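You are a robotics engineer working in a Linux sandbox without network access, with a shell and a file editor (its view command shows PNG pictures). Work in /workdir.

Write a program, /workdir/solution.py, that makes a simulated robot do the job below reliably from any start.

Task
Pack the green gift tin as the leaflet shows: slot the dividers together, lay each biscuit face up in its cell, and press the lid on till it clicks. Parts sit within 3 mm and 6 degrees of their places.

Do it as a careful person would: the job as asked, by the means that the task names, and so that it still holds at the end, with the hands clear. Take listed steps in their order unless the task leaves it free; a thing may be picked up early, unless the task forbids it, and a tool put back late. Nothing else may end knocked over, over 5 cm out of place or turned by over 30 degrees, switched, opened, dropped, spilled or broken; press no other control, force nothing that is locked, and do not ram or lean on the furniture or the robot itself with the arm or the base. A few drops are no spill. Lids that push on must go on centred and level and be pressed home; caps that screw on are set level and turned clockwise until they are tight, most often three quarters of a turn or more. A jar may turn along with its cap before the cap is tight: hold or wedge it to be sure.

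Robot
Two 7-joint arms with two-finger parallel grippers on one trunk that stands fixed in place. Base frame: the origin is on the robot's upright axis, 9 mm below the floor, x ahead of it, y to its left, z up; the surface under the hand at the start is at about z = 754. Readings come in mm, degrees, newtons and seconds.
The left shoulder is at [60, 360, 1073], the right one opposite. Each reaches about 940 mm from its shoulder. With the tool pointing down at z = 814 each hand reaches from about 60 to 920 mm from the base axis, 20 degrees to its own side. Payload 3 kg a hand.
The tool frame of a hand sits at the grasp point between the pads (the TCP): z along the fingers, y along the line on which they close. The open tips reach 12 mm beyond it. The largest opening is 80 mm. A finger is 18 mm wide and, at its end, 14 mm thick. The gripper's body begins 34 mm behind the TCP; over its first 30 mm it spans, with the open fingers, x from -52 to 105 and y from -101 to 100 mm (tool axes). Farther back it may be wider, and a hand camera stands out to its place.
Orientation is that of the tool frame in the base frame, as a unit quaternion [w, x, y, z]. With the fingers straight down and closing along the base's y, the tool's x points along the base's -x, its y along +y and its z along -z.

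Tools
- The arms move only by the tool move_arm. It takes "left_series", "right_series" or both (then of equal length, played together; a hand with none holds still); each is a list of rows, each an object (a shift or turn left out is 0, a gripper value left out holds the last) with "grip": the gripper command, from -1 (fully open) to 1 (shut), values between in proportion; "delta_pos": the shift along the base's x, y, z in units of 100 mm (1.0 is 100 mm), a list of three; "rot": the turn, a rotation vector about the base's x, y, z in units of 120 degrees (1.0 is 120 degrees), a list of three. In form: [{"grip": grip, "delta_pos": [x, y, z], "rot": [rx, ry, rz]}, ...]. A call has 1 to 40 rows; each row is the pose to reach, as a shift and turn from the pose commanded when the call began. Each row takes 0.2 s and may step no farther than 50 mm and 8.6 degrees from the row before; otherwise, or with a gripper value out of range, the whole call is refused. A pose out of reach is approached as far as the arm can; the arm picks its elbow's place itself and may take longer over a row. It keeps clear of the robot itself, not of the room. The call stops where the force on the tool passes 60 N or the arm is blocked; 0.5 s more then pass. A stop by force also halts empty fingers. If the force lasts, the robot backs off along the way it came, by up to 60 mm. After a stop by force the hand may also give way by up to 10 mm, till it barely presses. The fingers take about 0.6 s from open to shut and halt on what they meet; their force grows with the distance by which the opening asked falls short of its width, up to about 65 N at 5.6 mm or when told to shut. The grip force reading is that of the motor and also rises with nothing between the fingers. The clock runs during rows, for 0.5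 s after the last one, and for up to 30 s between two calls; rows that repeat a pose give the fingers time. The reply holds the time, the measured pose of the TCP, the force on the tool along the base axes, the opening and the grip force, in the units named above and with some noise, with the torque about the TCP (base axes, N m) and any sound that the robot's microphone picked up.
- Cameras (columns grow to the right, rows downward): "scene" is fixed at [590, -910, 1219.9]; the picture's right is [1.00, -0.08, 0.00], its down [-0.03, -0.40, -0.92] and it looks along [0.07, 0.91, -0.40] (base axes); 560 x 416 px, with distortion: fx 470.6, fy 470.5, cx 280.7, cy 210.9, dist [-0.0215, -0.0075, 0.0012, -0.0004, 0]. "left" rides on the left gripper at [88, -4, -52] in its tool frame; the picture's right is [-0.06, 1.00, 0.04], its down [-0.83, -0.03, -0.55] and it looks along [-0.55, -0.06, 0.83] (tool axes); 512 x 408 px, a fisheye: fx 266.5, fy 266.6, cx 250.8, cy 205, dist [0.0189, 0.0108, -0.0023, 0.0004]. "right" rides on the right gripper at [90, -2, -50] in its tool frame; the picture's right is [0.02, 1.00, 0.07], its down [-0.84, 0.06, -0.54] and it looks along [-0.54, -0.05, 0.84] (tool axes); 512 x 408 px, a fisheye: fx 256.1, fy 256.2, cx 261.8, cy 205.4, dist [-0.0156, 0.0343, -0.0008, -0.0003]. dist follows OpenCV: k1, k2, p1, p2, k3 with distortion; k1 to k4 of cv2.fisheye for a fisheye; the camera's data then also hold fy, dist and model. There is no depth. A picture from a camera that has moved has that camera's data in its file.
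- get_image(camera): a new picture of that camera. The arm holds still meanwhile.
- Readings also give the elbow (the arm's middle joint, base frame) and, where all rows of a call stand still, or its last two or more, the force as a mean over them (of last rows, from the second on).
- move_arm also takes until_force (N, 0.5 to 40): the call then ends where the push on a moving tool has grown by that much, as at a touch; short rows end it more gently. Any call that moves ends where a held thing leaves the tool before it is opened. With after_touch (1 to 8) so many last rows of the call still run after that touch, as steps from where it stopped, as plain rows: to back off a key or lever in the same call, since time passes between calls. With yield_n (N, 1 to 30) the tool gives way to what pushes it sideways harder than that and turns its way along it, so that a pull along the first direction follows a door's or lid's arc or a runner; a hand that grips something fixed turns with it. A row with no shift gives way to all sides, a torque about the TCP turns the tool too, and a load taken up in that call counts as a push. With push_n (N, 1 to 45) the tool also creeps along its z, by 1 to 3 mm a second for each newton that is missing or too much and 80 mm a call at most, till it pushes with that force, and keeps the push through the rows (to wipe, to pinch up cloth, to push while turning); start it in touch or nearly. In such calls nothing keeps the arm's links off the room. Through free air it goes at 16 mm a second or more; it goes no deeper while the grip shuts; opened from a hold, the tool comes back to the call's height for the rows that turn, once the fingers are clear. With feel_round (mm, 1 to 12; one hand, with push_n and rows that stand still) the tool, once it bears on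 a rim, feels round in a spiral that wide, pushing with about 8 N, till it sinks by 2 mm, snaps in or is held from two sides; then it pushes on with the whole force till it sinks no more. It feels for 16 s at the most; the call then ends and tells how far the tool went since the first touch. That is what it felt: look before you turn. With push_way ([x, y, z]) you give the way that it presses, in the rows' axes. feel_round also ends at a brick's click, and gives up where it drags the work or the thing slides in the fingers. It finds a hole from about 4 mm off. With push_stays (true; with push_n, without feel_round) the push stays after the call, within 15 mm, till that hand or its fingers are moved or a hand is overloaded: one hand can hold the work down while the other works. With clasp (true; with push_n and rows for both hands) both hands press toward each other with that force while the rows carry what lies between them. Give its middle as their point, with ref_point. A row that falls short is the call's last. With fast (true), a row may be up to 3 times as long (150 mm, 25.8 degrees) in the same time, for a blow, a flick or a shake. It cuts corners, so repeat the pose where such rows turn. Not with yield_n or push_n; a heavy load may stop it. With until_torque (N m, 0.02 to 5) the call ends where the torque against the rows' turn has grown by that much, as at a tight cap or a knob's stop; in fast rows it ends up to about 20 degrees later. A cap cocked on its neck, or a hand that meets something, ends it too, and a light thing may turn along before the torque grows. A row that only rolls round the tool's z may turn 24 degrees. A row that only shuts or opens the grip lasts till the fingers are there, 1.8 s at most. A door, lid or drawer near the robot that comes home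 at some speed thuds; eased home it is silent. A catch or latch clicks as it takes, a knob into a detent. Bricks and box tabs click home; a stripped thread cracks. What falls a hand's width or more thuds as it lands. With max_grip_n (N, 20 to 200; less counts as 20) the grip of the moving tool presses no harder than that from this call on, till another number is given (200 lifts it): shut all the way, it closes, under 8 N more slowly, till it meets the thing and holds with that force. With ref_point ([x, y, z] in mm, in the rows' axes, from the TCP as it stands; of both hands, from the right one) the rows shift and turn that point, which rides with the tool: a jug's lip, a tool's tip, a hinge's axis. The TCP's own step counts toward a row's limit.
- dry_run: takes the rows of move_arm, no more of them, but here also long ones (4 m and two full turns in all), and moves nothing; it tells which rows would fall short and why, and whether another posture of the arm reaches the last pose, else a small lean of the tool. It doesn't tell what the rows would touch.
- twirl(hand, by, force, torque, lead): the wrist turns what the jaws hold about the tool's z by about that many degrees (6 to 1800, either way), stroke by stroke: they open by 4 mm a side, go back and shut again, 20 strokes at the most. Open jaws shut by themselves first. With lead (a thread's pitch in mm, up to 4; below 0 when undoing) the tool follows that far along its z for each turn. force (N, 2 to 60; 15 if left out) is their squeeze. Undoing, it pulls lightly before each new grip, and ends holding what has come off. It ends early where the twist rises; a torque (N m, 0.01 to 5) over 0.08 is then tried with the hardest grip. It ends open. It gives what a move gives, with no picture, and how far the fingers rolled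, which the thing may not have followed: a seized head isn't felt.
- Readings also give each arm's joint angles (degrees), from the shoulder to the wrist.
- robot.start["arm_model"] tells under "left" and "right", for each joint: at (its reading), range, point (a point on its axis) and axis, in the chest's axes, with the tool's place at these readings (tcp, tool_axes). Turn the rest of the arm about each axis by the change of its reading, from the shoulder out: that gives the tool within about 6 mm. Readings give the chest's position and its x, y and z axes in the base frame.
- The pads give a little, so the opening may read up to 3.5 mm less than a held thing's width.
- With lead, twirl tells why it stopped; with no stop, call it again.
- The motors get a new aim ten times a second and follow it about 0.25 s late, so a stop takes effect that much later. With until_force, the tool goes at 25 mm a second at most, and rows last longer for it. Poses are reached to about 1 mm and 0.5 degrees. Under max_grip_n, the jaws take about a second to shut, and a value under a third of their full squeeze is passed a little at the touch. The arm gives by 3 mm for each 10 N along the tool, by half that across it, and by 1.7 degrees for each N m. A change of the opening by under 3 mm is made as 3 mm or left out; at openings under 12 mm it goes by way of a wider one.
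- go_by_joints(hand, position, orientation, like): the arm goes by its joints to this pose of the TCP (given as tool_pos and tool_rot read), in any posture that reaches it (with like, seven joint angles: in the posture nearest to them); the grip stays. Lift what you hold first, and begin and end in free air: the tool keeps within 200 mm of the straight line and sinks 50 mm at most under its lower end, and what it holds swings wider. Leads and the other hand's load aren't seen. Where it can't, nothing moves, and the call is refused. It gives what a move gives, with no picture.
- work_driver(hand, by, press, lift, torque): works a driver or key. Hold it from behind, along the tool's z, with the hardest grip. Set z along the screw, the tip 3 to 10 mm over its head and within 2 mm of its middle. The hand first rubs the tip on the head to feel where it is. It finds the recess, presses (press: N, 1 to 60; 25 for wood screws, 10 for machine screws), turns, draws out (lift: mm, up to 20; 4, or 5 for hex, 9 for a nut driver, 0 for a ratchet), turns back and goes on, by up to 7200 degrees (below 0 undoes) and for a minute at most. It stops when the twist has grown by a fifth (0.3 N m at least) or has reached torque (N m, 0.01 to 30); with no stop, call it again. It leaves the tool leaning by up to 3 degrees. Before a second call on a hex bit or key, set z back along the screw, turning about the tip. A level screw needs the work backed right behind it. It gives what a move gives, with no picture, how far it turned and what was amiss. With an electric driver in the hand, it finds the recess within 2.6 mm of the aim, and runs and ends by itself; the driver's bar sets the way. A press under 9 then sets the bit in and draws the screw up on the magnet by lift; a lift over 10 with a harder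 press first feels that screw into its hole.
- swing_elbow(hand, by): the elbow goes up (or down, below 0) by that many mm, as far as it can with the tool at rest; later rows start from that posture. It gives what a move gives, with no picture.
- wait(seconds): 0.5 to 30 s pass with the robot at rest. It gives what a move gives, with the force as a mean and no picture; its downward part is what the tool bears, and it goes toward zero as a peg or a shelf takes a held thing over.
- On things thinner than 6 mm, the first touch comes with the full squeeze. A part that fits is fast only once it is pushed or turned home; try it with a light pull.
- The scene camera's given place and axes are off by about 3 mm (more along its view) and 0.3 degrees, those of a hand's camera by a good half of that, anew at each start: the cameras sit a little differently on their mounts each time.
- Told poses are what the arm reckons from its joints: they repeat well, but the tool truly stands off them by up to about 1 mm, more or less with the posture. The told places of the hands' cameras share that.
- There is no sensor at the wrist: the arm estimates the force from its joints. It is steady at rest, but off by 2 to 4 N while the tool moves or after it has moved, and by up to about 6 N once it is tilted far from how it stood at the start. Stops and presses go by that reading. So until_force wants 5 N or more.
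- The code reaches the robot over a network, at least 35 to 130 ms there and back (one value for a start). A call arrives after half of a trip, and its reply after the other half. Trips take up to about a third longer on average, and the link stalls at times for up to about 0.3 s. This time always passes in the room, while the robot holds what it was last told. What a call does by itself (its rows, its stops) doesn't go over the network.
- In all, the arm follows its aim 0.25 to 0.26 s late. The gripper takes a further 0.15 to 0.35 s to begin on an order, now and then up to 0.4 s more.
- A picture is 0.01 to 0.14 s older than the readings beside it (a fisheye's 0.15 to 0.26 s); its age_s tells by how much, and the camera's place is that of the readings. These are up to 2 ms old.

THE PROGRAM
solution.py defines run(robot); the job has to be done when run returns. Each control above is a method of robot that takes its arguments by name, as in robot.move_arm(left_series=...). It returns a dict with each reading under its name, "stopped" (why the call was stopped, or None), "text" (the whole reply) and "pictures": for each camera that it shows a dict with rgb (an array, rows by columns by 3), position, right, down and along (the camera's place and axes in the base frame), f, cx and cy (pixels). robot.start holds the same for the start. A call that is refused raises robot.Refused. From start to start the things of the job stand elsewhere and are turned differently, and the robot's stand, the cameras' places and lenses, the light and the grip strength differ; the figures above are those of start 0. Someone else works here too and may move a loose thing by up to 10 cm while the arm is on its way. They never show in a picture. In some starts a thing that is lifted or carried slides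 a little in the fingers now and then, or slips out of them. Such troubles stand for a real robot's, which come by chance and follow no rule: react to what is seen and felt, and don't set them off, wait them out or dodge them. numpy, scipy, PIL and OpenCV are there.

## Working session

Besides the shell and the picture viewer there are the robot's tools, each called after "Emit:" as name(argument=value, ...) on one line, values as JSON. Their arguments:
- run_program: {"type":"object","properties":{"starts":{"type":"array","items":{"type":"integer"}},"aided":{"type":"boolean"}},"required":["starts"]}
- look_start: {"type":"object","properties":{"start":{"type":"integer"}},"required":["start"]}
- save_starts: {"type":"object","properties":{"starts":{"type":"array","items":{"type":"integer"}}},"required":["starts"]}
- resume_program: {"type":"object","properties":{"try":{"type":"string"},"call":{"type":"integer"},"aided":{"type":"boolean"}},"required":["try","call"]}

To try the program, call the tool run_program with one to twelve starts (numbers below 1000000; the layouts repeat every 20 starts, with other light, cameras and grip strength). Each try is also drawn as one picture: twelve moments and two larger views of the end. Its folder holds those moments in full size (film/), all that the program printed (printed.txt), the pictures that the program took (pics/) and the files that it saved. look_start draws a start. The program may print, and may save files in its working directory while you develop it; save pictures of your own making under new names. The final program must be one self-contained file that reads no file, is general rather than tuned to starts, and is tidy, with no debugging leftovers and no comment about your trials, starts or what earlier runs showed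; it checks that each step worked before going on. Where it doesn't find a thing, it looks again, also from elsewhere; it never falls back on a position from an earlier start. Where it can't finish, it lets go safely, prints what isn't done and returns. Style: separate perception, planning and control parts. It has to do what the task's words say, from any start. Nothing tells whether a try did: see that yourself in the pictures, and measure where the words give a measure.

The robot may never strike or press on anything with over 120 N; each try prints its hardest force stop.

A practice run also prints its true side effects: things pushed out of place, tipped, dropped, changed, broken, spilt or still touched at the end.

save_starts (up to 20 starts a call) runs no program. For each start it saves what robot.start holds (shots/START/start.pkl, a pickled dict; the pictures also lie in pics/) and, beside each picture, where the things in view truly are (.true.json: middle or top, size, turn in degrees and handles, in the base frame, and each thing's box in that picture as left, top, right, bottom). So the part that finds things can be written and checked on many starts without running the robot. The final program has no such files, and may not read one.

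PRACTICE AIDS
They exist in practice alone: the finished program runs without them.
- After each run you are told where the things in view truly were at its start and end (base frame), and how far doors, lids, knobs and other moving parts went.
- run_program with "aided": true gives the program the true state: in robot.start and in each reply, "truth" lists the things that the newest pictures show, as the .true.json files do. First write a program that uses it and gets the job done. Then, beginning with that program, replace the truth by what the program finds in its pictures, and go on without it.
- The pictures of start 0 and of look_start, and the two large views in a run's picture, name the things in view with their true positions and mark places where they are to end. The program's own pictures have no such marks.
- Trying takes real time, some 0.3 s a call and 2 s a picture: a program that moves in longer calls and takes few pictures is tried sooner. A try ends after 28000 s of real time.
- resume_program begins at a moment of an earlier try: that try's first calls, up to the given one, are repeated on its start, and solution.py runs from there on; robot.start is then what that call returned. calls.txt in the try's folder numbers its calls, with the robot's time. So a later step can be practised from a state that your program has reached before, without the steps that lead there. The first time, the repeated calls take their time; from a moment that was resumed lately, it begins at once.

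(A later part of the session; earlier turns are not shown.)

Emit:
run_program(starts=[406,424], aided=true)

```text
start 406: the program ran to its end; ended at 773 s after 377 calls; force stops 0; side effects: none; picture: runs/049_start406/film.png
truly, at the start (base frame, mm): green gift tin middle [662.0, -14.0, 759.0], turned 14.0 degrees; card divider middle [476.0, 244.0, 760.0], turned 93.0 degrees; card divider middle [509.0, 245.0, 760.0], turned 93.0 degrees; card divider middle [542.0, 247.0, 760.0], turned 93.0 degrees; card divider middle [575.0, 248.0, 760.0], turned 93.0 degrees; chocolate sandwich biscuit middle [524.0, -263.0, 751.0], turned 107.0 degrees; chocolate sandwich biscuit middle [556.0, -316.0, 751.0], turned -83.0 degrees; chocolate sandwich biscuit middle [619.0, -431.0, 751.0], turned 141.0 degrees; chocolate sandwich biscuit middle [738.0, -328.0, 751.0], turned 166.0 degrees; apricot sandwich biscuit middle [736.0, -254.0, 751.0], turned 106.0 degrees; apricot sandwich biscuit middle [631.0, -244.0, 751.0], turned -48.0 degrees; apricot sandwich biscuit middle [626.0, -355.0, 751.0], turned 57.0 degrees; apricot sandwich biscuit middle [696.0, -423.0, 751.0], turned 116.0 degrees; raspberry sandwich biscuit middle [546.0, -418.0, 751.0], turned 86.0 degrees; gift tin lid middle [707.0, 254.0, 771.0], turned 93.0 degrees; small baking tray middle [638.0, -338.0, 746.0], turned -94.0 degrees
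truly, at the end (base frame, mm): green gift tin middle [659.0, -17.0, 759.0], turned 14.0 degrees; card divider middle [666.0, -48.0, 759.0], turned 14.0 degrees; card divider middle [651.0, 14.0, 759.0], turned -166.0 degrees; card divider middle [628.0, -25.0, 771.0], turned 104.0 degrees; card divider middle [629.0, -25.0, 785.0], turned 104.0 degrees; chocolate sandwich biscuit middle [524.0, -263.0, 751.0], turned 107.0 degrees; chocolate sandwich biscuit middle [556.0, -316.0, 751.0], turned -83.0 degrees; chocolate sandwich biscuit middle [619.0, -431.0, 751.0], turned 141.0 degrees; chocolate sandwich biscuit middle [738.0, -328.0, 751.0], turned 166.0 degrees; apricot sandwich biscuit middle [736.0, -254.0, 751.0], turned 106.0 degrees; apricot sandwich biscuit middle [631.0, -244.0, 751.0], turned -48.0 degrees; apricot sandwich biscuit middle [626.0, -355.0, 751.0], turned 57.0 degrees; apricot sandwich biscuit middle [696.0, -423.0, 751.0], turned 116.0 degrees; raspberry sandwich biscuit middle [546.0, -418.0, 751.0], turned 86.0 degrees; gift tin lid middle [707.0, 254.0, 771.0], turned 93.0 degrees; divider board middle [634.0, 251.0, 746.0], turned -87.0 degrees
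Could not div 0: forced drop.
Could not div 1: forced drop.
Could not div 2: forced drop.
Could not div 2: it doesn't sit right.
Could not div 2: the tin clings to it.
FAILED div 2

start 424: the program ran to its end; ended at 811 s after 437 calls; force stops 0; side effects: none; picture: runs/049_start424/film.png
truly, at the start (base frame, mm): green gift tin middle [758.0, 178.0, 762.0], turned 26.0 degrees; card divider middle [568.0, 475.0, 763.0], turned 94.0 degrees; card divider middle [602.0, 478.0, 763.0], turned 94.0 degrees; card divider middle [637.0, 480.0, 763.0], turned 94.0 degrees; card divider middle [671.0, 483.0, 763.0], turned 94.0 degrees; chocolate sandwich biscuit middle [666.0, -89.0, 753.0], turned 24.0 degrees; chocolate sandwich biscuit middle [715.0, -136.0, 753.0], turned -87.0 degrees; chocolate sandwich biscuit middle [810.0, -191.0, 753.0], turned -66.0 degrees; chocolate sandwich biscuit middle [864.0, -110.0, 753.0], turned 16.0 degrees; apricot sandwich biscuit middle [707.0, -229.0, 753.0], turned -150.0 degrees; apricot sandwich biscuit middle [846.0, 9.0, 753.0], turned 87.0 degrees; apricot sandwich biscuit middle [790.0, -105.0, 753.0], turned -54.0 degrees; apricot sandwich biscuit middle [910.0, -157.0, 753.0], turned 3.0 degrees; raspberry sandwich biscuit middle [744.0, -64.0, 753.0], turned 116.0 degrees; gift tin lid middle [819.0, 586.0, 773.0], turned -7.0 degrees; small baking tray middle [784.0, -125.0, 747.0], turned -69.0 degrees
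truly, at the end (base frame, mm): green gift tin middle [686.0, 135.0, 762.0], turned 26.0 degrees; card divider middle [701.0, 105.0, 762.0], turned -154.0 degrees; card divider middle [665.0, 179.0, 778.0], turned 28.0 degrees; card divider middle [643.0, 481.0, 763.0], turned 94.0 degrees; card divider middle [677.0, 484.0, 763.0], turned 94.0 degrees; chocolate sandwich biscuit middle [666.0, -89.0, 753.0], turned 24.0 degrees; chocolate sandwich biscuit middle [715.0, -136.0, 753.0], turned -87.0 degrees; chocolate sandwich biscuit middle [810.0, -191.0, 753.0], turned -66.0 degrees; chocolate sandwich biscuit middle [864.0, -110.0, 753.0], turned 16.0 degrees; apricot sandwich biscuit middle [707.0, -229.0, 753.0], turned -150.0 degrees; apricot sandwich biscuit middle [846.0, 9.0, 753.0], turned 87.0 degrees; apricot sandwich biscuit middle [790.0, -105.0, 753.0], turned -54.0 degrees; apricot sandwich biscuit middle [910.0, -157.0, 753.0], turned 3.0 degrees; raspberry sandwich biscuit middle [744.0, -64.0, 753.0], turned 116.0 degrees; gift tin lid middle [824.0, 587.0, 772.0], turned -7.0 degrees; small baking tray middle [784.0, -125.0, 747.0], turned -69.0 degrees
Could not div 0: forced drop.
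Could not div 1: forced drop.
Could not div 1: none is to be seen standing the right way up.
Could not div 1: none is to be seen standing the right way up.
FAILED div 1
```

```bash
cd /workdir && for s in 406 424; do grep -v "STEP.*True\|seated False None\|biscuits\|cells" runs/049_start$s/notes.txt | cut -c1-300 | head -30; echo; done
```

```text
[20] tin [662.1  -13.25 779.68] 14.53 0.9996 739.7 ([662.0, -14.0, 759.0], 14.0, 1.0, [739.0, 779.0])
[27] prepared [662.1  -13.25 779.68] 14.53 6 9 16
[33] lower take left [-0.4  -0.17 -0.18] [-0.   -0.17 -0.28] -0.14
[34] clamp left 1.8 lean 0.0
[36] DROP at 10 17
[39] STEP div 0 False t 81.4
[53] FALLEN [600.39  35.06 770.54] -204.77 16.02 [([600.0, 34.0, 770.0], 157.0, [743.0, 797.0]), ([509.0, 245.0, 760.0], 93.0, [744.0, 776.0]), ([542.0, 247.0, 760.0], 93.0, [744.0, 776.0]), ([575.0, 248.0, 760.0], 93.0, [744.0, 776.0])]
[55] lower stand_up left [-0.08 -0.45 -0.5 ] [ 0.62 -0.45 -0.2 ] 0.2
[56] clamp left 31.3 lean 16.26
[62] clamp right 1.8 lean 45.28
[67] swing_elbow right [[148.5, -28.7, -110.7], [159.4, -21.0, -121.4]]
[67] !! travel<go<insert_card<_ins<slot_card None None ['row 1']
[69] go_by_joints right [[121.9, 2.0, -122.2], [11.4, -0.9, -11.4]]
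[88] press [-0.06 -0.11 -0.45] 40.5:-0 37.3:-1 33.4:0 30.0:0 26.6:0 23.1:-0 20.5:1 15.7:0 12.9:1 9.4:1 6.5:2 2.3:1 0.0:3 -0.2:10 -0.2:14
[94] seated True [ 9.287e+01  3.600e-01 -1.900e-01 -9.313e+01 -4.000e-02 -1.500e-01]
[105] lower take left [-0.18 -0.19 -0.18] [ 0.12  0.01 -0.28] 0.19
[106] clamp left 1.8 lean 0.11
[108] DROP at 11 17
[111] STEP div 1 False t 222.9
[119] swing_elbow right [[-0.2, 49.0, 41.6], [17.2, 41.5, 18.7]]
[119] !! travel<go<look_at<search<find_fallen_card<w<slot_card None None ['row 1']
[126] FALLEN [637.63  30.85 764.73] -179.62 11.89 [([669.0, -45.0, 759.0], 15.0, [743.0, 775.0]), ([637.0, 30.0, 763.0], 180.0, [743.0, 784.0]), ([542.0, 247.0, 760.0], 93.0, [744.0, 776.0]), ([575.0, 248.0, 760.0], 93.0, [744.0, 776.0])]
[128] !! <genexpr><_follow<lower<_lw<stand_up<slot_card stopped in row 13 (left hand): the force on the tool changed by as much as was asked; the commanded pose now lies on the row's line, as far along as the tool got None []
[128] lower stand_up left [ 0.15  0.01 -0.78] [ 0.95 -0.59  2.82] -0.07
[129] clamp left 31.3 lean 11.78
[135] clamp right 1.8 lean 45.39
[139] swing_elbow left [[-56.4, 30.4, 82.6], [-40.8, 12.0, 67.8]]
[139] !! travel<go<insert_card<_ins<slot_card None None ['row 1']
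[159] press [-0.37  0.77  0.12] 41.1:1 37.6:-1 33.5:-1 30.5:-0 27.1:1 23.8:0 20.1:1 16.5:1 13.0:1 9.5:1 6.1:2 2.6:2 0.2:3 0.1:10 0.1:16
[165] seated True [ 93.05  -0.41   1.16 -92.95  -1.14   0.78]

[20] tin [757.99 178.12 783.35] 26.27 1.0480 741.43 ([758.0, 178.0, 762.0], 26.0, 1.052, [741.0, 783.0])
[33] lower take left [-0.54  0.73 -0.22] [-0.24  0.83 -0.04] 0.21
[34] clamp left 2.9 lean 0.23
[39] prepared [688.43 138.7  783.75] 26.52 6 9 55
[45] lower take left [-0.57  0.36  0.28] [0.33 0.06 0.08] -0.05
[46] clamp left 1.7 lean 0.26
[48] DROP at 3 13
[51] STEP div 0 False t 106.7
[63] FALLEN [586.29 391.63 759.99] -83.7 0.59 [([588.0, 392.0, 757.0], 96.0, [756.0, 759.0]), ([604.0, 478.0, 763.0], 94.0, [746.0, 780.0]), ([637.0, 480.0, 763.0], 94.0, [746.0, 780.0]), ([671.0, 483.0, 763.0], 94.0, [746.0, 780.0])]
[65] !! <genexpr><_follow<lower<_lw<stand_up<slot_card stopped in row 8 (left hand): the force on the tool changed by as much as was asked; the commanded pose now lies on the row's line, as far along as the tool got None []
[65] lower stand_up left [-0.39  0.36  0.03] [ 0.31  0.86 25.33] -0.13
[68] !! <genexpr><_follow<lower<_lw<stand_up<slot_card stopped in row 7 (left hand): the force on the tool changed by as much as was asked; the commanded pose now lies on the row's line, as far along as the tool got None []
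[68] lower stand_up left [-0.29 -0.85 -0.66] [-0.29 -0.65 25.94] 0.35
[71] lower stand_up left [-0.64 -0.33 -0.01] [ 0.06  0.17 -0.61] -0.46
[72] clamp left 32.8 lean 0.36
[78] clamp right 1.7 lean 44.36
[83] swing_elbow right [[142.8, -33.3, -112.0], [161.1, -19.5, -123.1]]
[83] !! travel<go<insert_card<_ins<slot_card None None ['row 1']
[85] go_by_joints right [[119.4, 1.8, -119.8], [12.0, -1.1, -12.0]]
[93] press [ 3.000e-02 -8.000e-01  3.652e+01] 43.0:-2 39.3:-0 37.6:3 36.8:7
[103] press [-0.54 -0.33 38.08] 43.0:-1 39.9:0 38.5:4 37.9:7
[113] press [ 0.41 -0.47 37.7 ] 43.1:-0 39.1:-0 38.0:3 37.3:8
[136] press [0.01 0.04 1.7 ] 43.2:0 39.6:-0 36.0:1 32.4:2 28.7:1 25.7:-1 21.9:-1 18.6:0 15.0:-0 11.2:1 8.2:0 5.2:0 1.8:0 1.7:5 1.6:13 1.6:17 1.5:24
[142] seated True [ 9.316e+01  3.000e-02  3.800e-01 -9.283e+01 -2.000e-02  8.000e-01]
[151] lower take left [-0.05  0.43 -0.02] [-0.25  0.13  0.38] -0.31
[152] clamp left 1.7 lean 0.36
[154] DROP at 10 12
[157] STEP div 1 False t 287.8
[209] FALLEN None [([701.0, 105.0, 762.0], -154.0, [745.0, 779.0]), ([665.0, 179.0, 778.0], 28.0, [761.0, 796.0]), ([643.0, 481.0, 763.0], 94.0, [746.0, 780.0]), ([677.0, 484.0, 763.0], 94.0, [746.0, 780.0])]
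[297] STEP div 1 False t 551.7
```

```bash
cd /workdir && ls && cat build.sh && wc -l src/* && cat src/f_job.py
```

```text
build.sh
dev
old
pics
runs
shots
solution.py
src
start0
view
#!/bin/bash
cd /workdir; cat src/[a-f]_*.py "$@" > solution.py; python3 -c "import solution" && wc -l solution.py
  155 src/a_head.py
  168 src/b_view.py
  360 src/b_w_things.py
   73 src/c_reach.py
  147 src/d_plan.py
  138 src/e_arm.py
  510 src/f_job.py
 1551 total

# ---------------------------------------------------------------------------------------------
# The job
# ---------------------------------------------------------------------------------------------

AHEAD, LEFT, RIGHT = (660.0, 30.0), (600.0, 330.0), (640.0, -260.0)
VANTAGES = [AHEAD, LEFT, RIGHT, (720.0, 380.0), (700.0, 200.0), (700.0, -120.0), (700.0, -400.0),
            (480.0, 380.0), (480.0, 0.0), (480.0, -380.0)]
TRIES = 4
GOOD_ENOUGH = 0.77  # The share of the tolerance that a biscuit may be seen to use.


class Packer:
    """Packs the tin step by step, and looks at the table anew after any step that went wrong."""

    def __init__(self, robot):
        self.robot = robot
        self.arms = {side: Arm(robot, side) for side in ("left", "right")}
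        self.arm = self.arms["left"]
        self.table, self.scale = ROUGH_TABLE_HEIGHT, 1.0
        self.tin, self.cards, self.biscuits, self.tray_rim = None, [], [], np.zeros((0, 3))
        self.served, self.in_cells = set(), {}
        self.needs, self.keep_off = [], []
        self.mishap_at, self.clicked = None, False

    def run(self):
        steps = [("find the tin", self.find_tin), ("bring the tin within reach", self.prepare)]
        steps += [(f"slot in divider {number + 1}", partial(self.slot_card, number)) for number in range(4)]
        steps += [(f"lay the {kind} biscuit in cell {cell}", partial(self.lay_biscuit, cell))
                  for cell, kind in CELLS.items()]
        steps += [("set the lid on", self.set_lid_on), ("press the lid home", self.press_lid_home)]
        for number, (name, step) in enumerate(steps):
            if not any(self.attempt(name, step) for _ in range(TRIES)):
                print("Not done: " + "; ".join(name for name, _ in steps[number:]) + ".")
                return
        print("The tin is packed and its lid has clicked shut.")

    def attempt(self, name, step):
        try:
            step()
            return True
        except Exception as trouble:
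            print(f"Could not {name}: {trouble}.")
            self.mishap_at = self.arm.pose.p
            with suppress(Trouble, self.robot.Refused):
                self.let_go()
            return False

    def let_go(self):
        """Set down what the hand holds, if possible where it came from, and lift the hand clear."""
        arm, origin = self.arm, self.arm.taken_from
        if origin:
            if not arm.is_at(origin, 3.0):
                with suppress(Trouble):
                    self.go(origin.raised(25.0))
                arm.lower(arm.aim.raised(origin.p[2] - arm.aim.p[2]))
            arm.release()
        arm.move(arm.aim.raised(max(0.0, self.clear_height + 30.0 - arm.aim.p[2])))

    # Moving and looking. One arm works at a time, while the other rests at its side.

    @property
    def clear_height(self):
        return self.table + TIN_HEIGHT * self.scale + 58.0

    def go(self, goal, opening=None):
        for other in self.arms.values():
            if other is not self.arm and not other.is_at(other.rest, 10.0):
                other.travel(other.rest, self.clear_height, WIDE_OPEN)
        self.arm.travel(goal, self.clear_height, opening)

    def nearest_arm(self, point):
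        return min(self.arms.values(), key=lambda arm: flat_distance(point, arm.reach.shoulder))

    def outward(self, point):
        return bearing(point - self.arm.reach.shoulder)

    def look_at(self, target, distance, yaws=ALL_ROUND, slant=0.0):
        hand = plan_look(self.arm.reach, self.arm.mount.p, target, distance, yaws, slant)
        self.go(hand, None if self.arm.taken_from else WIDE_OPEN)
        return self.arm.look()

    def look_from_two_sides(self, target):
        return [self.look_at(target, 220.0, [self.outward(target) + veer], 25.0) for veer in (-45.0, 45.0)]

    def look_twice(self, arm, target):
        """Two views of target from either side, between which the hand doesn't turn."""
        self.arm, views = arm, []
        hand = plan_look(arm.reach, arm.mount.p, target, 200.0, [self.outward(target)], CLEAR_SLANT)
        for aside in (-110.0, 110.0):
            self.go(arm.reach.drawn_in(hand.along([0.0, aside, 0.0]), 12.0), WIDE_OPEN)
            views.append(arm.look())
        return views

    def search(self, near):
        """Views of the table from one place after another, beginning near a point."""
        near = at_height(np.clip(near[:2], np.min(VANTAGES, 0), np.max(VANTAGES, 0)), self.table)
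        for place in sorted({tuple(near[:2]), *VANTAGES}, key=lambda place: length(near[:2] - place)):
            place = at_height(place, self.table)
            if not self.arm.taken_from:
                self.arm = self.nearest_arm(place)
            yield self.look_at(place, 400.0, [0.0])

    def plan(self, *task):
        return plan_carry({side: arm.reach for side, arm in self.arms.items()}, self.arm.side, *task)

    def choose(self, carry):
        require(np.isfinite(carry.cost), "no arm reaches it")
        self.arm = self.arms[carry.side]
        return carry

    def take(self, hand, thickness, force=200):
        self.arm.move(hand.raised(self.arm.aim.p[2] - hand.p[2]))
        require(self.arm.lower(hand), "the fingers met something on their way down")
        self.arm.clamp(thickness, force)

    # The tin.

    def find_tin(self):
        spot = partial(spot_tin, z=self.table + TIN_HEIGHT, scales=np.arange(0.86, 1.15, 0.04))
        for glimpses in filter(None, map(spot, self.search(AHEAD))):
            views = [self.look_at(glimpses[0].pose.p, 280.0)]
            sightings = spot(views[0])
            if not sightings:
                continue
            middle = sightings[0].pose.p
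            views += [self.look_at(middle, 170.0, [self.outward(middle) + veer], 27.0) for veer in (-80.0, 80.0, 0.0)]
            fit = measure_tin(views, sightings)
            if fit:
                arms = sorted(self.arms.values(), key=lambda arm: arm is not self.arm)
                fit = gauge_tin(views, [self.look_twice(arm, fit.pose.p) for arm in arms], fit)
                self.tin, self.scale = Pose(fit.pose.p, about_z(wrap(fit.pose.yaw, 90.0))), fit.scale
                self.table, self.mishap_at = self.tin.p[2] - TIN_HEIGHT * self.scale, None
                return
        raise Trouble("it is nowhere to be seen")

    def tin_is_in(self, view):
        """Update the tin's place from a view. False if it isn't seen about where it was."""
        level = Pose(at_height(self.tin.p, self.table + TIN_HEIGHT * self.scale), self.tin.R)
        fit = track_tin(view, level, self.scale)
        if fit:
            self.tin = fit.pose
        return bool(fit)

    def view_tin(self):
        """A view of the whole tin from above, wherever it stands now."""
        others = self.search(self.tin.p)
        while not self.tin_is_in(view := self.look_at(self.tin.p, 230.0)):
            sightings = next(filter(None, (spot_tin(other, self.tin.p[2], [self.scale]) for other in others)), None)
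            pose = require(sightings, "the tin is nowhere to be seen")[0].pose
            self.tin = Pose(pose.p, about_z(wrap(pose.yaw, 90.0, self.tin.yaw)))
        return view

    def prepare(self):
        self.find_biscuits(RIGHT)
        self.cards = require(next(self.card_sightings(LEFT), None), "no dividers are to be seen")
        rack, tray = self.cards[0].p, np.mean([biscuit.pose.p for biscuit in self.biscuits], 0)
        self.needs = [(self.nearest_arm(rack).reach, 42.0), (self.nearest_arm(tray).reach, 0.0)]
        self.keep_off = [(card.along([end * CARD_HALF * self.scale, 0, 0]).p, 45.0)
                         for card in self.cards[:4] for end in (1, -1)]
        self.keep_off += [(biscuit.pose.p, 65.0) for biscuit in self.biscuits]
        self.take_stock()
        self.pull_tin_in()

    def take_stock(self):
        """After a mishap, find the tin anew and forget where the loose parts were. Gives the mishap's place."""
        place = self.mishap_at
        if place is not None:
            self.cards, self.biscuits, self.arm = [], [], self.nearest_arm(self.tin.p)
            self.inspect_cells()
            self.pull_tin_in()
        self.mishap_at = None
        return place

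    def pull_tin_in(self):
        """Slide the tin nearer by its wall, if an arm could not work over all of it."""
        if all(reach.slack(hand_pose(self.tin.p, 0.0)) > slack - 10.0 for reach, slack in self.needs):
            return
        shift = plan_pull(self.tin, self.scale, self.needs, self.keep_off)
        facing = wrap(0.0, 90.0, bearing(shift) - self.tin.yaw) - 90.0

        def wall():
            return self.tin.spun(facing).along([0.0, TIN_HALF * self.scale, 0.0])

        carry = self.choose(self.plan(wall(), wall().moved(shift), 360.0, edge_grasps(10.0)))
        self.view_tin()
        self.go((wall() * carry.grasp).raised(22.0), 24.0)
        require(self.tin_is_in(self.arm.look()), "it has moved")
        self.take(wall() * carry.grasp, TIN_WALL, 30)
        self.arm.taken_from = None
        try:
            self.arm.move(self.arm.aim.moved(shift), step=10.0)
        finally:
            self.arm.open_to(24.0)
        self.tin = self.tin.moved(shift)
        self.view_tin()

    # The dividers.

    def card_sightings(self, near):
        for view in self.search(near):
            cards = [card for card in spot_cards(view, self.table + RACK_TOP * self.scale, self.scale)
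                     if outside_square(card.p, self.tin, TIN_HALF * self.scale) > 35.0]
            if cards:
                yield cards[:6]

    def beside(self, card):
        return self.look_at(card.p, 165.0, [wrap(card.yaw + 90.0, 180.0, self.outward(card.p))], 27.0)

    def find_card(self, slots_up):
        """A card in the rack that stands the right way up."""
        sightings = self.card_sightings(LEFT)
        while True:
            for guess in sorted(self.cards[:4], key=lambda card: card.p[0]) + self.cards[4:]:
                self.arm = self.nearest_arm(guess.p)
                view = self.beside(guess)
                fit = fit_whole_card(view, guess, self.scale)
                if fit and has_slots_up(view, fit.pose, self.scale) == slots_up:
                    self.cards = [card for card in self.cards if card is not guess]
                    return fit.pose
            self.cards = require(next(sightings, None), "none is to be seen standing the right way up")

    def card_over_seat(self, number):
        """The card that stands in or over a seat, or None."""
        seat = card_seat(self.tin, self.scale, number)
        top = self.look_at(seat.p, 165.0, [wrap(seat.yaw, 180.0, self.outward(seat.p))], CLEAR_SLANT)
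        side = self.beside(seat)
        require(self.tin_is_in(side), "the tin has moved")
        return measure_card(top, side, card_seat(self.tin, self.scale, number), self.scale)

    def is_seated(self, card, number):
        if not card:
            return False
        ends = self.scale * CARD_HALF * np.array([[1.0, 0, 0], [-1.0, 0, 0]])
        _, aside, above = (card_seat(self.tin, self.scale, number).inverse() * card).apply(ends).T
        return max(*np.abs(aside), *above) < TOLERANCE

    def slot_card(self, number):
        card = fallen = None
        if self.take_stock() is not None:
            card = self.card_over_seat(number)
            if self.is_seated(card, number):
                return
            fallen = self.find_fallen_card(slots_up=number < 2)
        if fallen:
            self.insert_card(number, self.stand_up(fallen, number))
        else:
            self.insert_card(number, self.fetch_card(card or self.find_card(slots_up=number < 2), number))
        self.arm.release()
        require(self.is_seated(self.card_over_seat(number), number), "it doesn't sit right")

    def fetch_card(self, card, number):
        carry = self.choose(self.plan(card, card_seat(self.tin, self.scale, number), 180.0, edge_grasps(15.0)))
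        self.go((card * carry.grasp).raised(28.0), 18.0)
        fit = require(fit_card(self.arm.look(), card, self.scale, [0, 3, 0, 0, 0, 2, 0], 5.0), "it has moved")
        self.take(fit.pose * carry.grasp, CARD_THICKNESS)
        return carry

    def find_fallen_card(self, slots_up):
        """A card that lies on its face somewhere along the way from the rack into the tin, or None."""
        heights = self.table + self.scale * np.array([4.0, 22.0, 40.0])
        for view in islice(self.search((self.tin.p[:2] + LEFT) / 2), 3):
            for z in heights:
                for guess in spot_cards(view, z, self.scale, CARD_HEIGHT * self.scale)[:4]:
                    rough = fit_fallen_card([view], [guess], self.scale)
                    views = rough and self.look_from_two_sides(guess.p)
                    guesses = rough and [view.slide(rough.pose.levelled(), height)[0] for height in heights]
                    fit = rough and fit_fallen_card([view, *views], guesses, self.scale)
                    if fit:
                        return turned_for_slots(views, fit.pose, self.scale, slots_up)
        return None

    def stand_up(self, fallen, number):
        """Pick a fallen card up by its edges and pass it to the other hand. Gives that hand's carry."""
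        width, reaches = CARD_HEIGHT * self.scale, {side: arm.reach for side, arm in self.arms.items()}
        for plan in plan_handovers(reaches, fallen, self.tin, self.scale, number)[:4]:
            hand, giver = fallen * self.choose(plan).grasp, self.arm
            self.go(hand.raised(45.0), width + 6.0)
            if giver.lower(hand) or giver.pose.p[2] < hand.p[2] + 6.0:
                break
        else:
            raise Trouble("the fingers find no room beside it")
        giver.clamp(width, WEAKEST_GRIP)
        giver.move(giver.aim.raised(45.0), step=8.0)
        giver.move(giver.aim.raised(plan.meeting.p[2] - giver.aim.p[2]))
        self.go(plan.meeting * plan.grasp)
        taker = self.arms[plan.carry.side]
        hand = giver.pose * giver.taken_from.inverse() * fallen * top_of_fallen(self.scale) * plan.carry.grasp
        taker.travel(hand.along(-90.0 * UP), self.clear_height, 22.0)
        taker.move(hand, step=10.0)
        try:
            taker.clamp(CARD_THICKNESS)
        finally:
            taker.taken_from = None
        self.arm = taker
        taker.taken_from = card_seat(self.tin, self.scale, number).spun(plan.carry.spin) * plan.carry.grasp
        giver.release()
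        giver.move(giver.aim.along(-90.0 * UP), step=15.0)
        return plan.carry

    def insert_card(self, number, carry):
        entry = (TIN_HEIGHT - TIN_FLOOR) * self.scale

        def line(offset=(0.0, 0.0)):
            return card_seat(self.tin, self.scale, number).spun(carry.spin).along([*offset, 0.0]) * carry.grasp

        def limit(height):
            return 8.0 if height > entry - 4.0 else 14.0 if height < 1.0 else 22.0

        for offset in ((0.0, 0.0), (0.0, 1.5), (0.0, -1.5), (2.5, 0.0), (-2.5, 0.0)):
            start = self.arm.aim
            self.arm.move(start.raised(20.0), step=8.0)
            self.go(line().raised(entry + 18.0))
            if not self.tin_is_in(self.arm.look()):
                if outside_square(start.p, self.tin, TIN_HALF * self.scale) < 0:
                    self.arm.taken_from = start
                    raise Trouble("the tin clings to it")
                self.view_tin()
                self.go(line().raised(entry + 18.0))
            self.arm.move(line(offset).raised(entry + 8.0))
            require(self.arm.is_at(line(offset).raised(entry + 8.0), 2.5), "the hand can't get over its seat")
            if self.arm.press(line(offset), limit, 3.5) < entry - 10.0:
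                return
        raise Trouble("it jams")

    # The biscuits.

    def find_biscuits(self, near):
        """Search until all the biscuits that are not yet in cells are known."""
        self.biscuits, rims = [], []
        for view in self.search(near):
            self.arm.move(self.arm.reach.drawn_in(self.arm.aim.moved(self.arm.reach.shoulder * [0, -0.22, 0]), 10.0))
            for biscuit in spot_biscuits([view, self.arm.look()], self.table, self.scale):
                top = biscuit.pose.p
                in_tin = outside_square(top, self.tin, TIN_HALF * self.scale) < 0 and top[2] < self.tin.p[2] + 2.0
                in_reach = self.nearest_arm(top).reach.slack(hand_pose(top, 0.0)) > -85.0
                if in_reach and not in_tin and all(flat_distance(top, other.pose.p) > 15.0 for other in self.biscuits):
                    self.biscuits.append(biscuit)
            if self.biscuits:
                rims.append(spot_tray_rim(view, self.biscuits, self.table, self.scale))
            if len(self.biscuits) + len(self.in_cells) >= len(CELLS):
                break
        require(self.biscuits, "no biscuit is to be seen lying face up")
        self.tray_rim = np.vstack(rims)
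        surplus = Counter(each.kind for each in (*self.biscuits, *self.in_cells.values())) - Counter(CELLS.values())
        self.biscuits = [self.seen_close_up(each) if each.kind in surplus else each for each in self.biscuits]

    def seen_close_up(self, guess):
        self.arm = self.nearest_arm(guess.pose.p)
        return biscuit_at(self.look_at(guess.pose.p, 165.0), guess.pose.levelled(), self.scale, 8.0) or guess

    def biscuit_in(self, cell, view):
        """The biscuit that a view shows in a cell, in the frame of its seat; or None."""
        seat = biscuit_seat(self.tin, self.scale, cell)
        biscuit = biscuit_at(view, seat, self.scale, 14.0)
        return biscuit and Biscuit(biscuit.kind, seat.inverse() * biscuit.pose)

    def look_into(self, cell):
        """The biscuit in a cell, judged from three sides, since glare can mislead in one view; or None."""
        middle, sightings = biscuit_seat(self.tin, self.scale, cell).p, []
        for veer in (-85.0, 0.0, 85.0):
            view = self.look_at(middle, 190.0, [self.outward(middle) + veer], 12.0)
            if self.tin_is_in(view):
                sightings += filter(None, [self.biscuit_in(cell, view)])
        return most_typical(sightings)

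    def inspect_cells(self):
        view = self.view_tin()
        found = {cell: self.biscuit_in(cell, view) for cell in CELLS}
        for cell in self.served:
            if not found[cell] or found[cell].kind != CELLS[cell] or tolerance_used(found[cell]) > GOOD_ENOUGH:
                found[cell] = self.look_into(cell)
        self.in_cells = {cell: biscuit for cell, biscuit in found.items() if biscuit}

    def lay_biscuit(self, cell):
        mishap = self.take_stock()
        if cell not in self.in_cells:
            if not any(biscuit.kind == CELLS[cell] for biscuit in self.biscuits):
                self.find_biscuits(RIGHT if mishap is None else mishap)
            self.deliver_biscuit(*self.fetch_biscuit(cell), cell)
            self.inspect_cells()
        self.centre_biscuit(cell)

    def fetch_biscuit(self, cell):
        """Pick up the handiest biscuit for a cell. Gives it as it lies in the hand's frame, and its carry."""
        width, kind = 2 * BISCUIT_RADIUS * self.scale, CELLS[cell]
        spacing, pinch = HOLDS[kind]
        seat, options = biscuit_seat(self.tin, self.scale, cell), grasps(11.0 * self.scale, np.arange(0, 360, spacing))

        def plan(biscuit):
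            face = biscuit.pose.levelled()
            neighbours = [other.pose.p for other in self.biscuits if other is not biscuit]
            rim = self.tray_rim[flat_distance(self.tray_rim, biscuit.pose.p) < 55.0]
            costs = crowding(face * options, width + 9.0, neighbours, rim, self.tin, self.scale)
            on_tin = outside_square(biscuit.pose.p, self.tin, TIN_HALF * self.scale) < width / 2
            return biscuit, self.plan(face, seat, SYMMETRY[kind], options, costs - 1e3 * on_tin)

        plans = require([plan(biscuit) for biscuit in self.biscuits if biscuit.kind == kind], "none lies face up")
        guess, carry = min(plans, key=lambda pair: pair[1].cost)
        biscuit = self.approach_biscuit(guess, self.choose(carry).grasp, width + 9.0)
        arm, face = self.arm, biscuit.pose.levelled()
        detours = length(rotvec_of((face * options).R @ arm.aim.R.T))
        carry = self.choose(plan_carry({arm.side: arm.reach}, arm.side, face, seat, SYMMETRY[kind], options, detours))
        hand = biscuit.lie * carry.grasp
        arm.move(hand.raised(18.0))
        if not arm.lower(hand):
            require(arm.pose.p[2] < hand.p[2] + 6.0, "the fingers met something on their way down")
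            arm.move(arm.pose.raised(0.7))
        arm.cradle(width - pinch)
        self.served.add(cell)
        self.biscuits = [other for other in self.biscuits if other is not guess]
        held = arm.pose.inverse() * biscuit.lie
        return Biscuit(kind, Pose(held.p * [1, 0, 1], held.R)), carry

    def approach_biscuit(self, guess, grasp, opening):
        """Come down over a biscuit, and measure it from two views on the way."""
        hand = guess.pose.levelled() * grasp
        self.go(hand.raised(130.0), opening)
        above = self.arm.look()
        self.arm.move(hand.raised(32.0))
        biscuit = find_biscuit([self.arm.look(), above], guess.lie, self.scale, 4.0)
        require(biscuit and biscuit.kind == guess.kind, "it has moved")
        return biscuit

    def deliver_biscuit(self, held, carry, cell):
        """Lower a biscuit into its cell as far as the fingers can go, and let go of it."""
        def release_pose(hand, face):
            goal = delivering(hand, face, biscuit_seat(self.tin, self.scale, cell).spun(carry.spin))
            return goal.raised(self.tin.p[2] + 3.0 - goal.apply(fingertips(self.arm.opening))[:, 2].min())

        self.go(release_pose(carry.grasp, carry.grasp * held.pose).raised(40.0))
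        view = self.arm.look()
        face = carry.grasp * track_held_biscuit(view, held, self.scale)
        if not self.tin_is_in(view):
            self.view_tin()
            self.go(release_pose(carry.grasp, face).raised(40.0))
        goal = release_pose(carry.grasp, face)
        self.arm.move(goal.raised(10.0))
        require(self.arm.lower(goal), "something is in the way over the cell")
        self.arm.release()

    def centre_biscuit(self, cell):
        """Check the biscuit in a cell, and slide it to its seat under the fingertips if it is off."""
        for nudges in range(5):
            biscuit = self.in_cells.get(cell)
            require(biscuit and biscuit.kind == CELLS[cell], f"it doesn't lie face up in cell {cell}")
            if tolerance_used(biscuit) < GOOD_ENOUGH + 0.04 * nudges:
                return
            face, touches = (biscuit_seat(self.tin, self.scale, cell) * biscuit.pose).levelled(), grasps(0.0)
            hand = face * self.choose(self.plan(face, face, 360.0, touches, 2.0 * touches.lean)).grasp
            self.go(hand.raised(45.0), 16.0 * self.scale)
            self.arm.move(hand.raised(4.5), step=10.0)
            shift, spin = misplacement(biscuit)
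            self.arm.rub(self.tin.R @ shift, spin)
            self.inspect_cells()
        raise Trouble(f"it lies off the middle of cell {cell}")

    # The lid.

    def view_lid(self, guess):
        return fit_lid(self.look_from_two_sides(guess.p), guess, self.scale, 10.0)

    def find_lid(self, near):
        for view in self.search(near):
            rough = spot_lid(view, self.table + 2 * LID_SKIRT * self.scale, self.scale)
            fit = rough and self.view_lid(rough.pose)
            if fit:
                return fit.pose
        raise Trouble("it is nowhere to be seen")

    def set_lid_on(self):
        mishap = self.take_stock()
        lid = self.find_lid(LEFT if mishap is None else mishap)
        carry = self.choose(self.plan(lid, self.tin, 90.0, grasps(14.0 - KNOB_HEIGHT * self.scale)))
        self.inspect_cells()
        for cell in CELLS:
            self.centre_biscuit(cell)
        self.choose(carry)
        self.go((lid * carry.grasp).raised(45.0), 50.0)
        fit = fit_lid([self.arm.look()], lid, self.scale, 4.0)
        require(fit and length(fit.pose.p - lid.p) < 6.0, "it has moved")
        self.take(fit.pose * carry.grasp, 2 * KNOB_RADIUS * self.scale)
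        seat = self.tin.raised(LID_SEAT * self.scale).spun(carry.spin)
        self.go((seat * carry.grasp).raised(30.0))
        view = self.arm.look()
        held = fit_lid([view], view.hand * carry.grasp.inverse(), self.scale, 8.0)
        line = seat * require(held, "it has shifted in the fingers").pose.inverse() * view.hand
        self.arm.move(line.raised(LID_SKIRT + 6.0))
        height = self.arm.press(line, lambda height: 8.0 if height > 7.5 else LID_FORCE, 3.5, CLICK)
        require(height < 7.5, "it doesn't go over the rim")
        self.clicked = CLICK in self.arm.heard
        self.arm.release()

    def press_lid_home(self):
        """Press with shut fingers, first on the knob and then round it, until the lid has clicked and lies level."""
        seat = self.tin.raised(LID_SEAT * self.scale)
        for spot in [KNOB_HEIGHT * UP, *(80.0 * heading(np.arange(45.0, 360.0, 90.0)))]:
            lid = require(self.view_lid(seat), "it isn't to be seen on the tin").pose
            if self.clicked and lid.lean < 1.2 and lid.p[2] < seat.p[2] + TOLERANCE:
                return
            place = lid.along(self.scale * spot).levelled()
            hand = place * self.choose(self.plan(place, place, 360.0, grasps(0.0))).grasp
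            self.go(hand.raised(8.0), 0.0)
            self.arm.press(hand, lambda height: LID_FORCE, 3.5, CLICK)
            self.clicked |= CLICK in self.arm.heard
        raise Trouble("it doesn't click shut")


def run(robot):
    Packer(robot).run()
```

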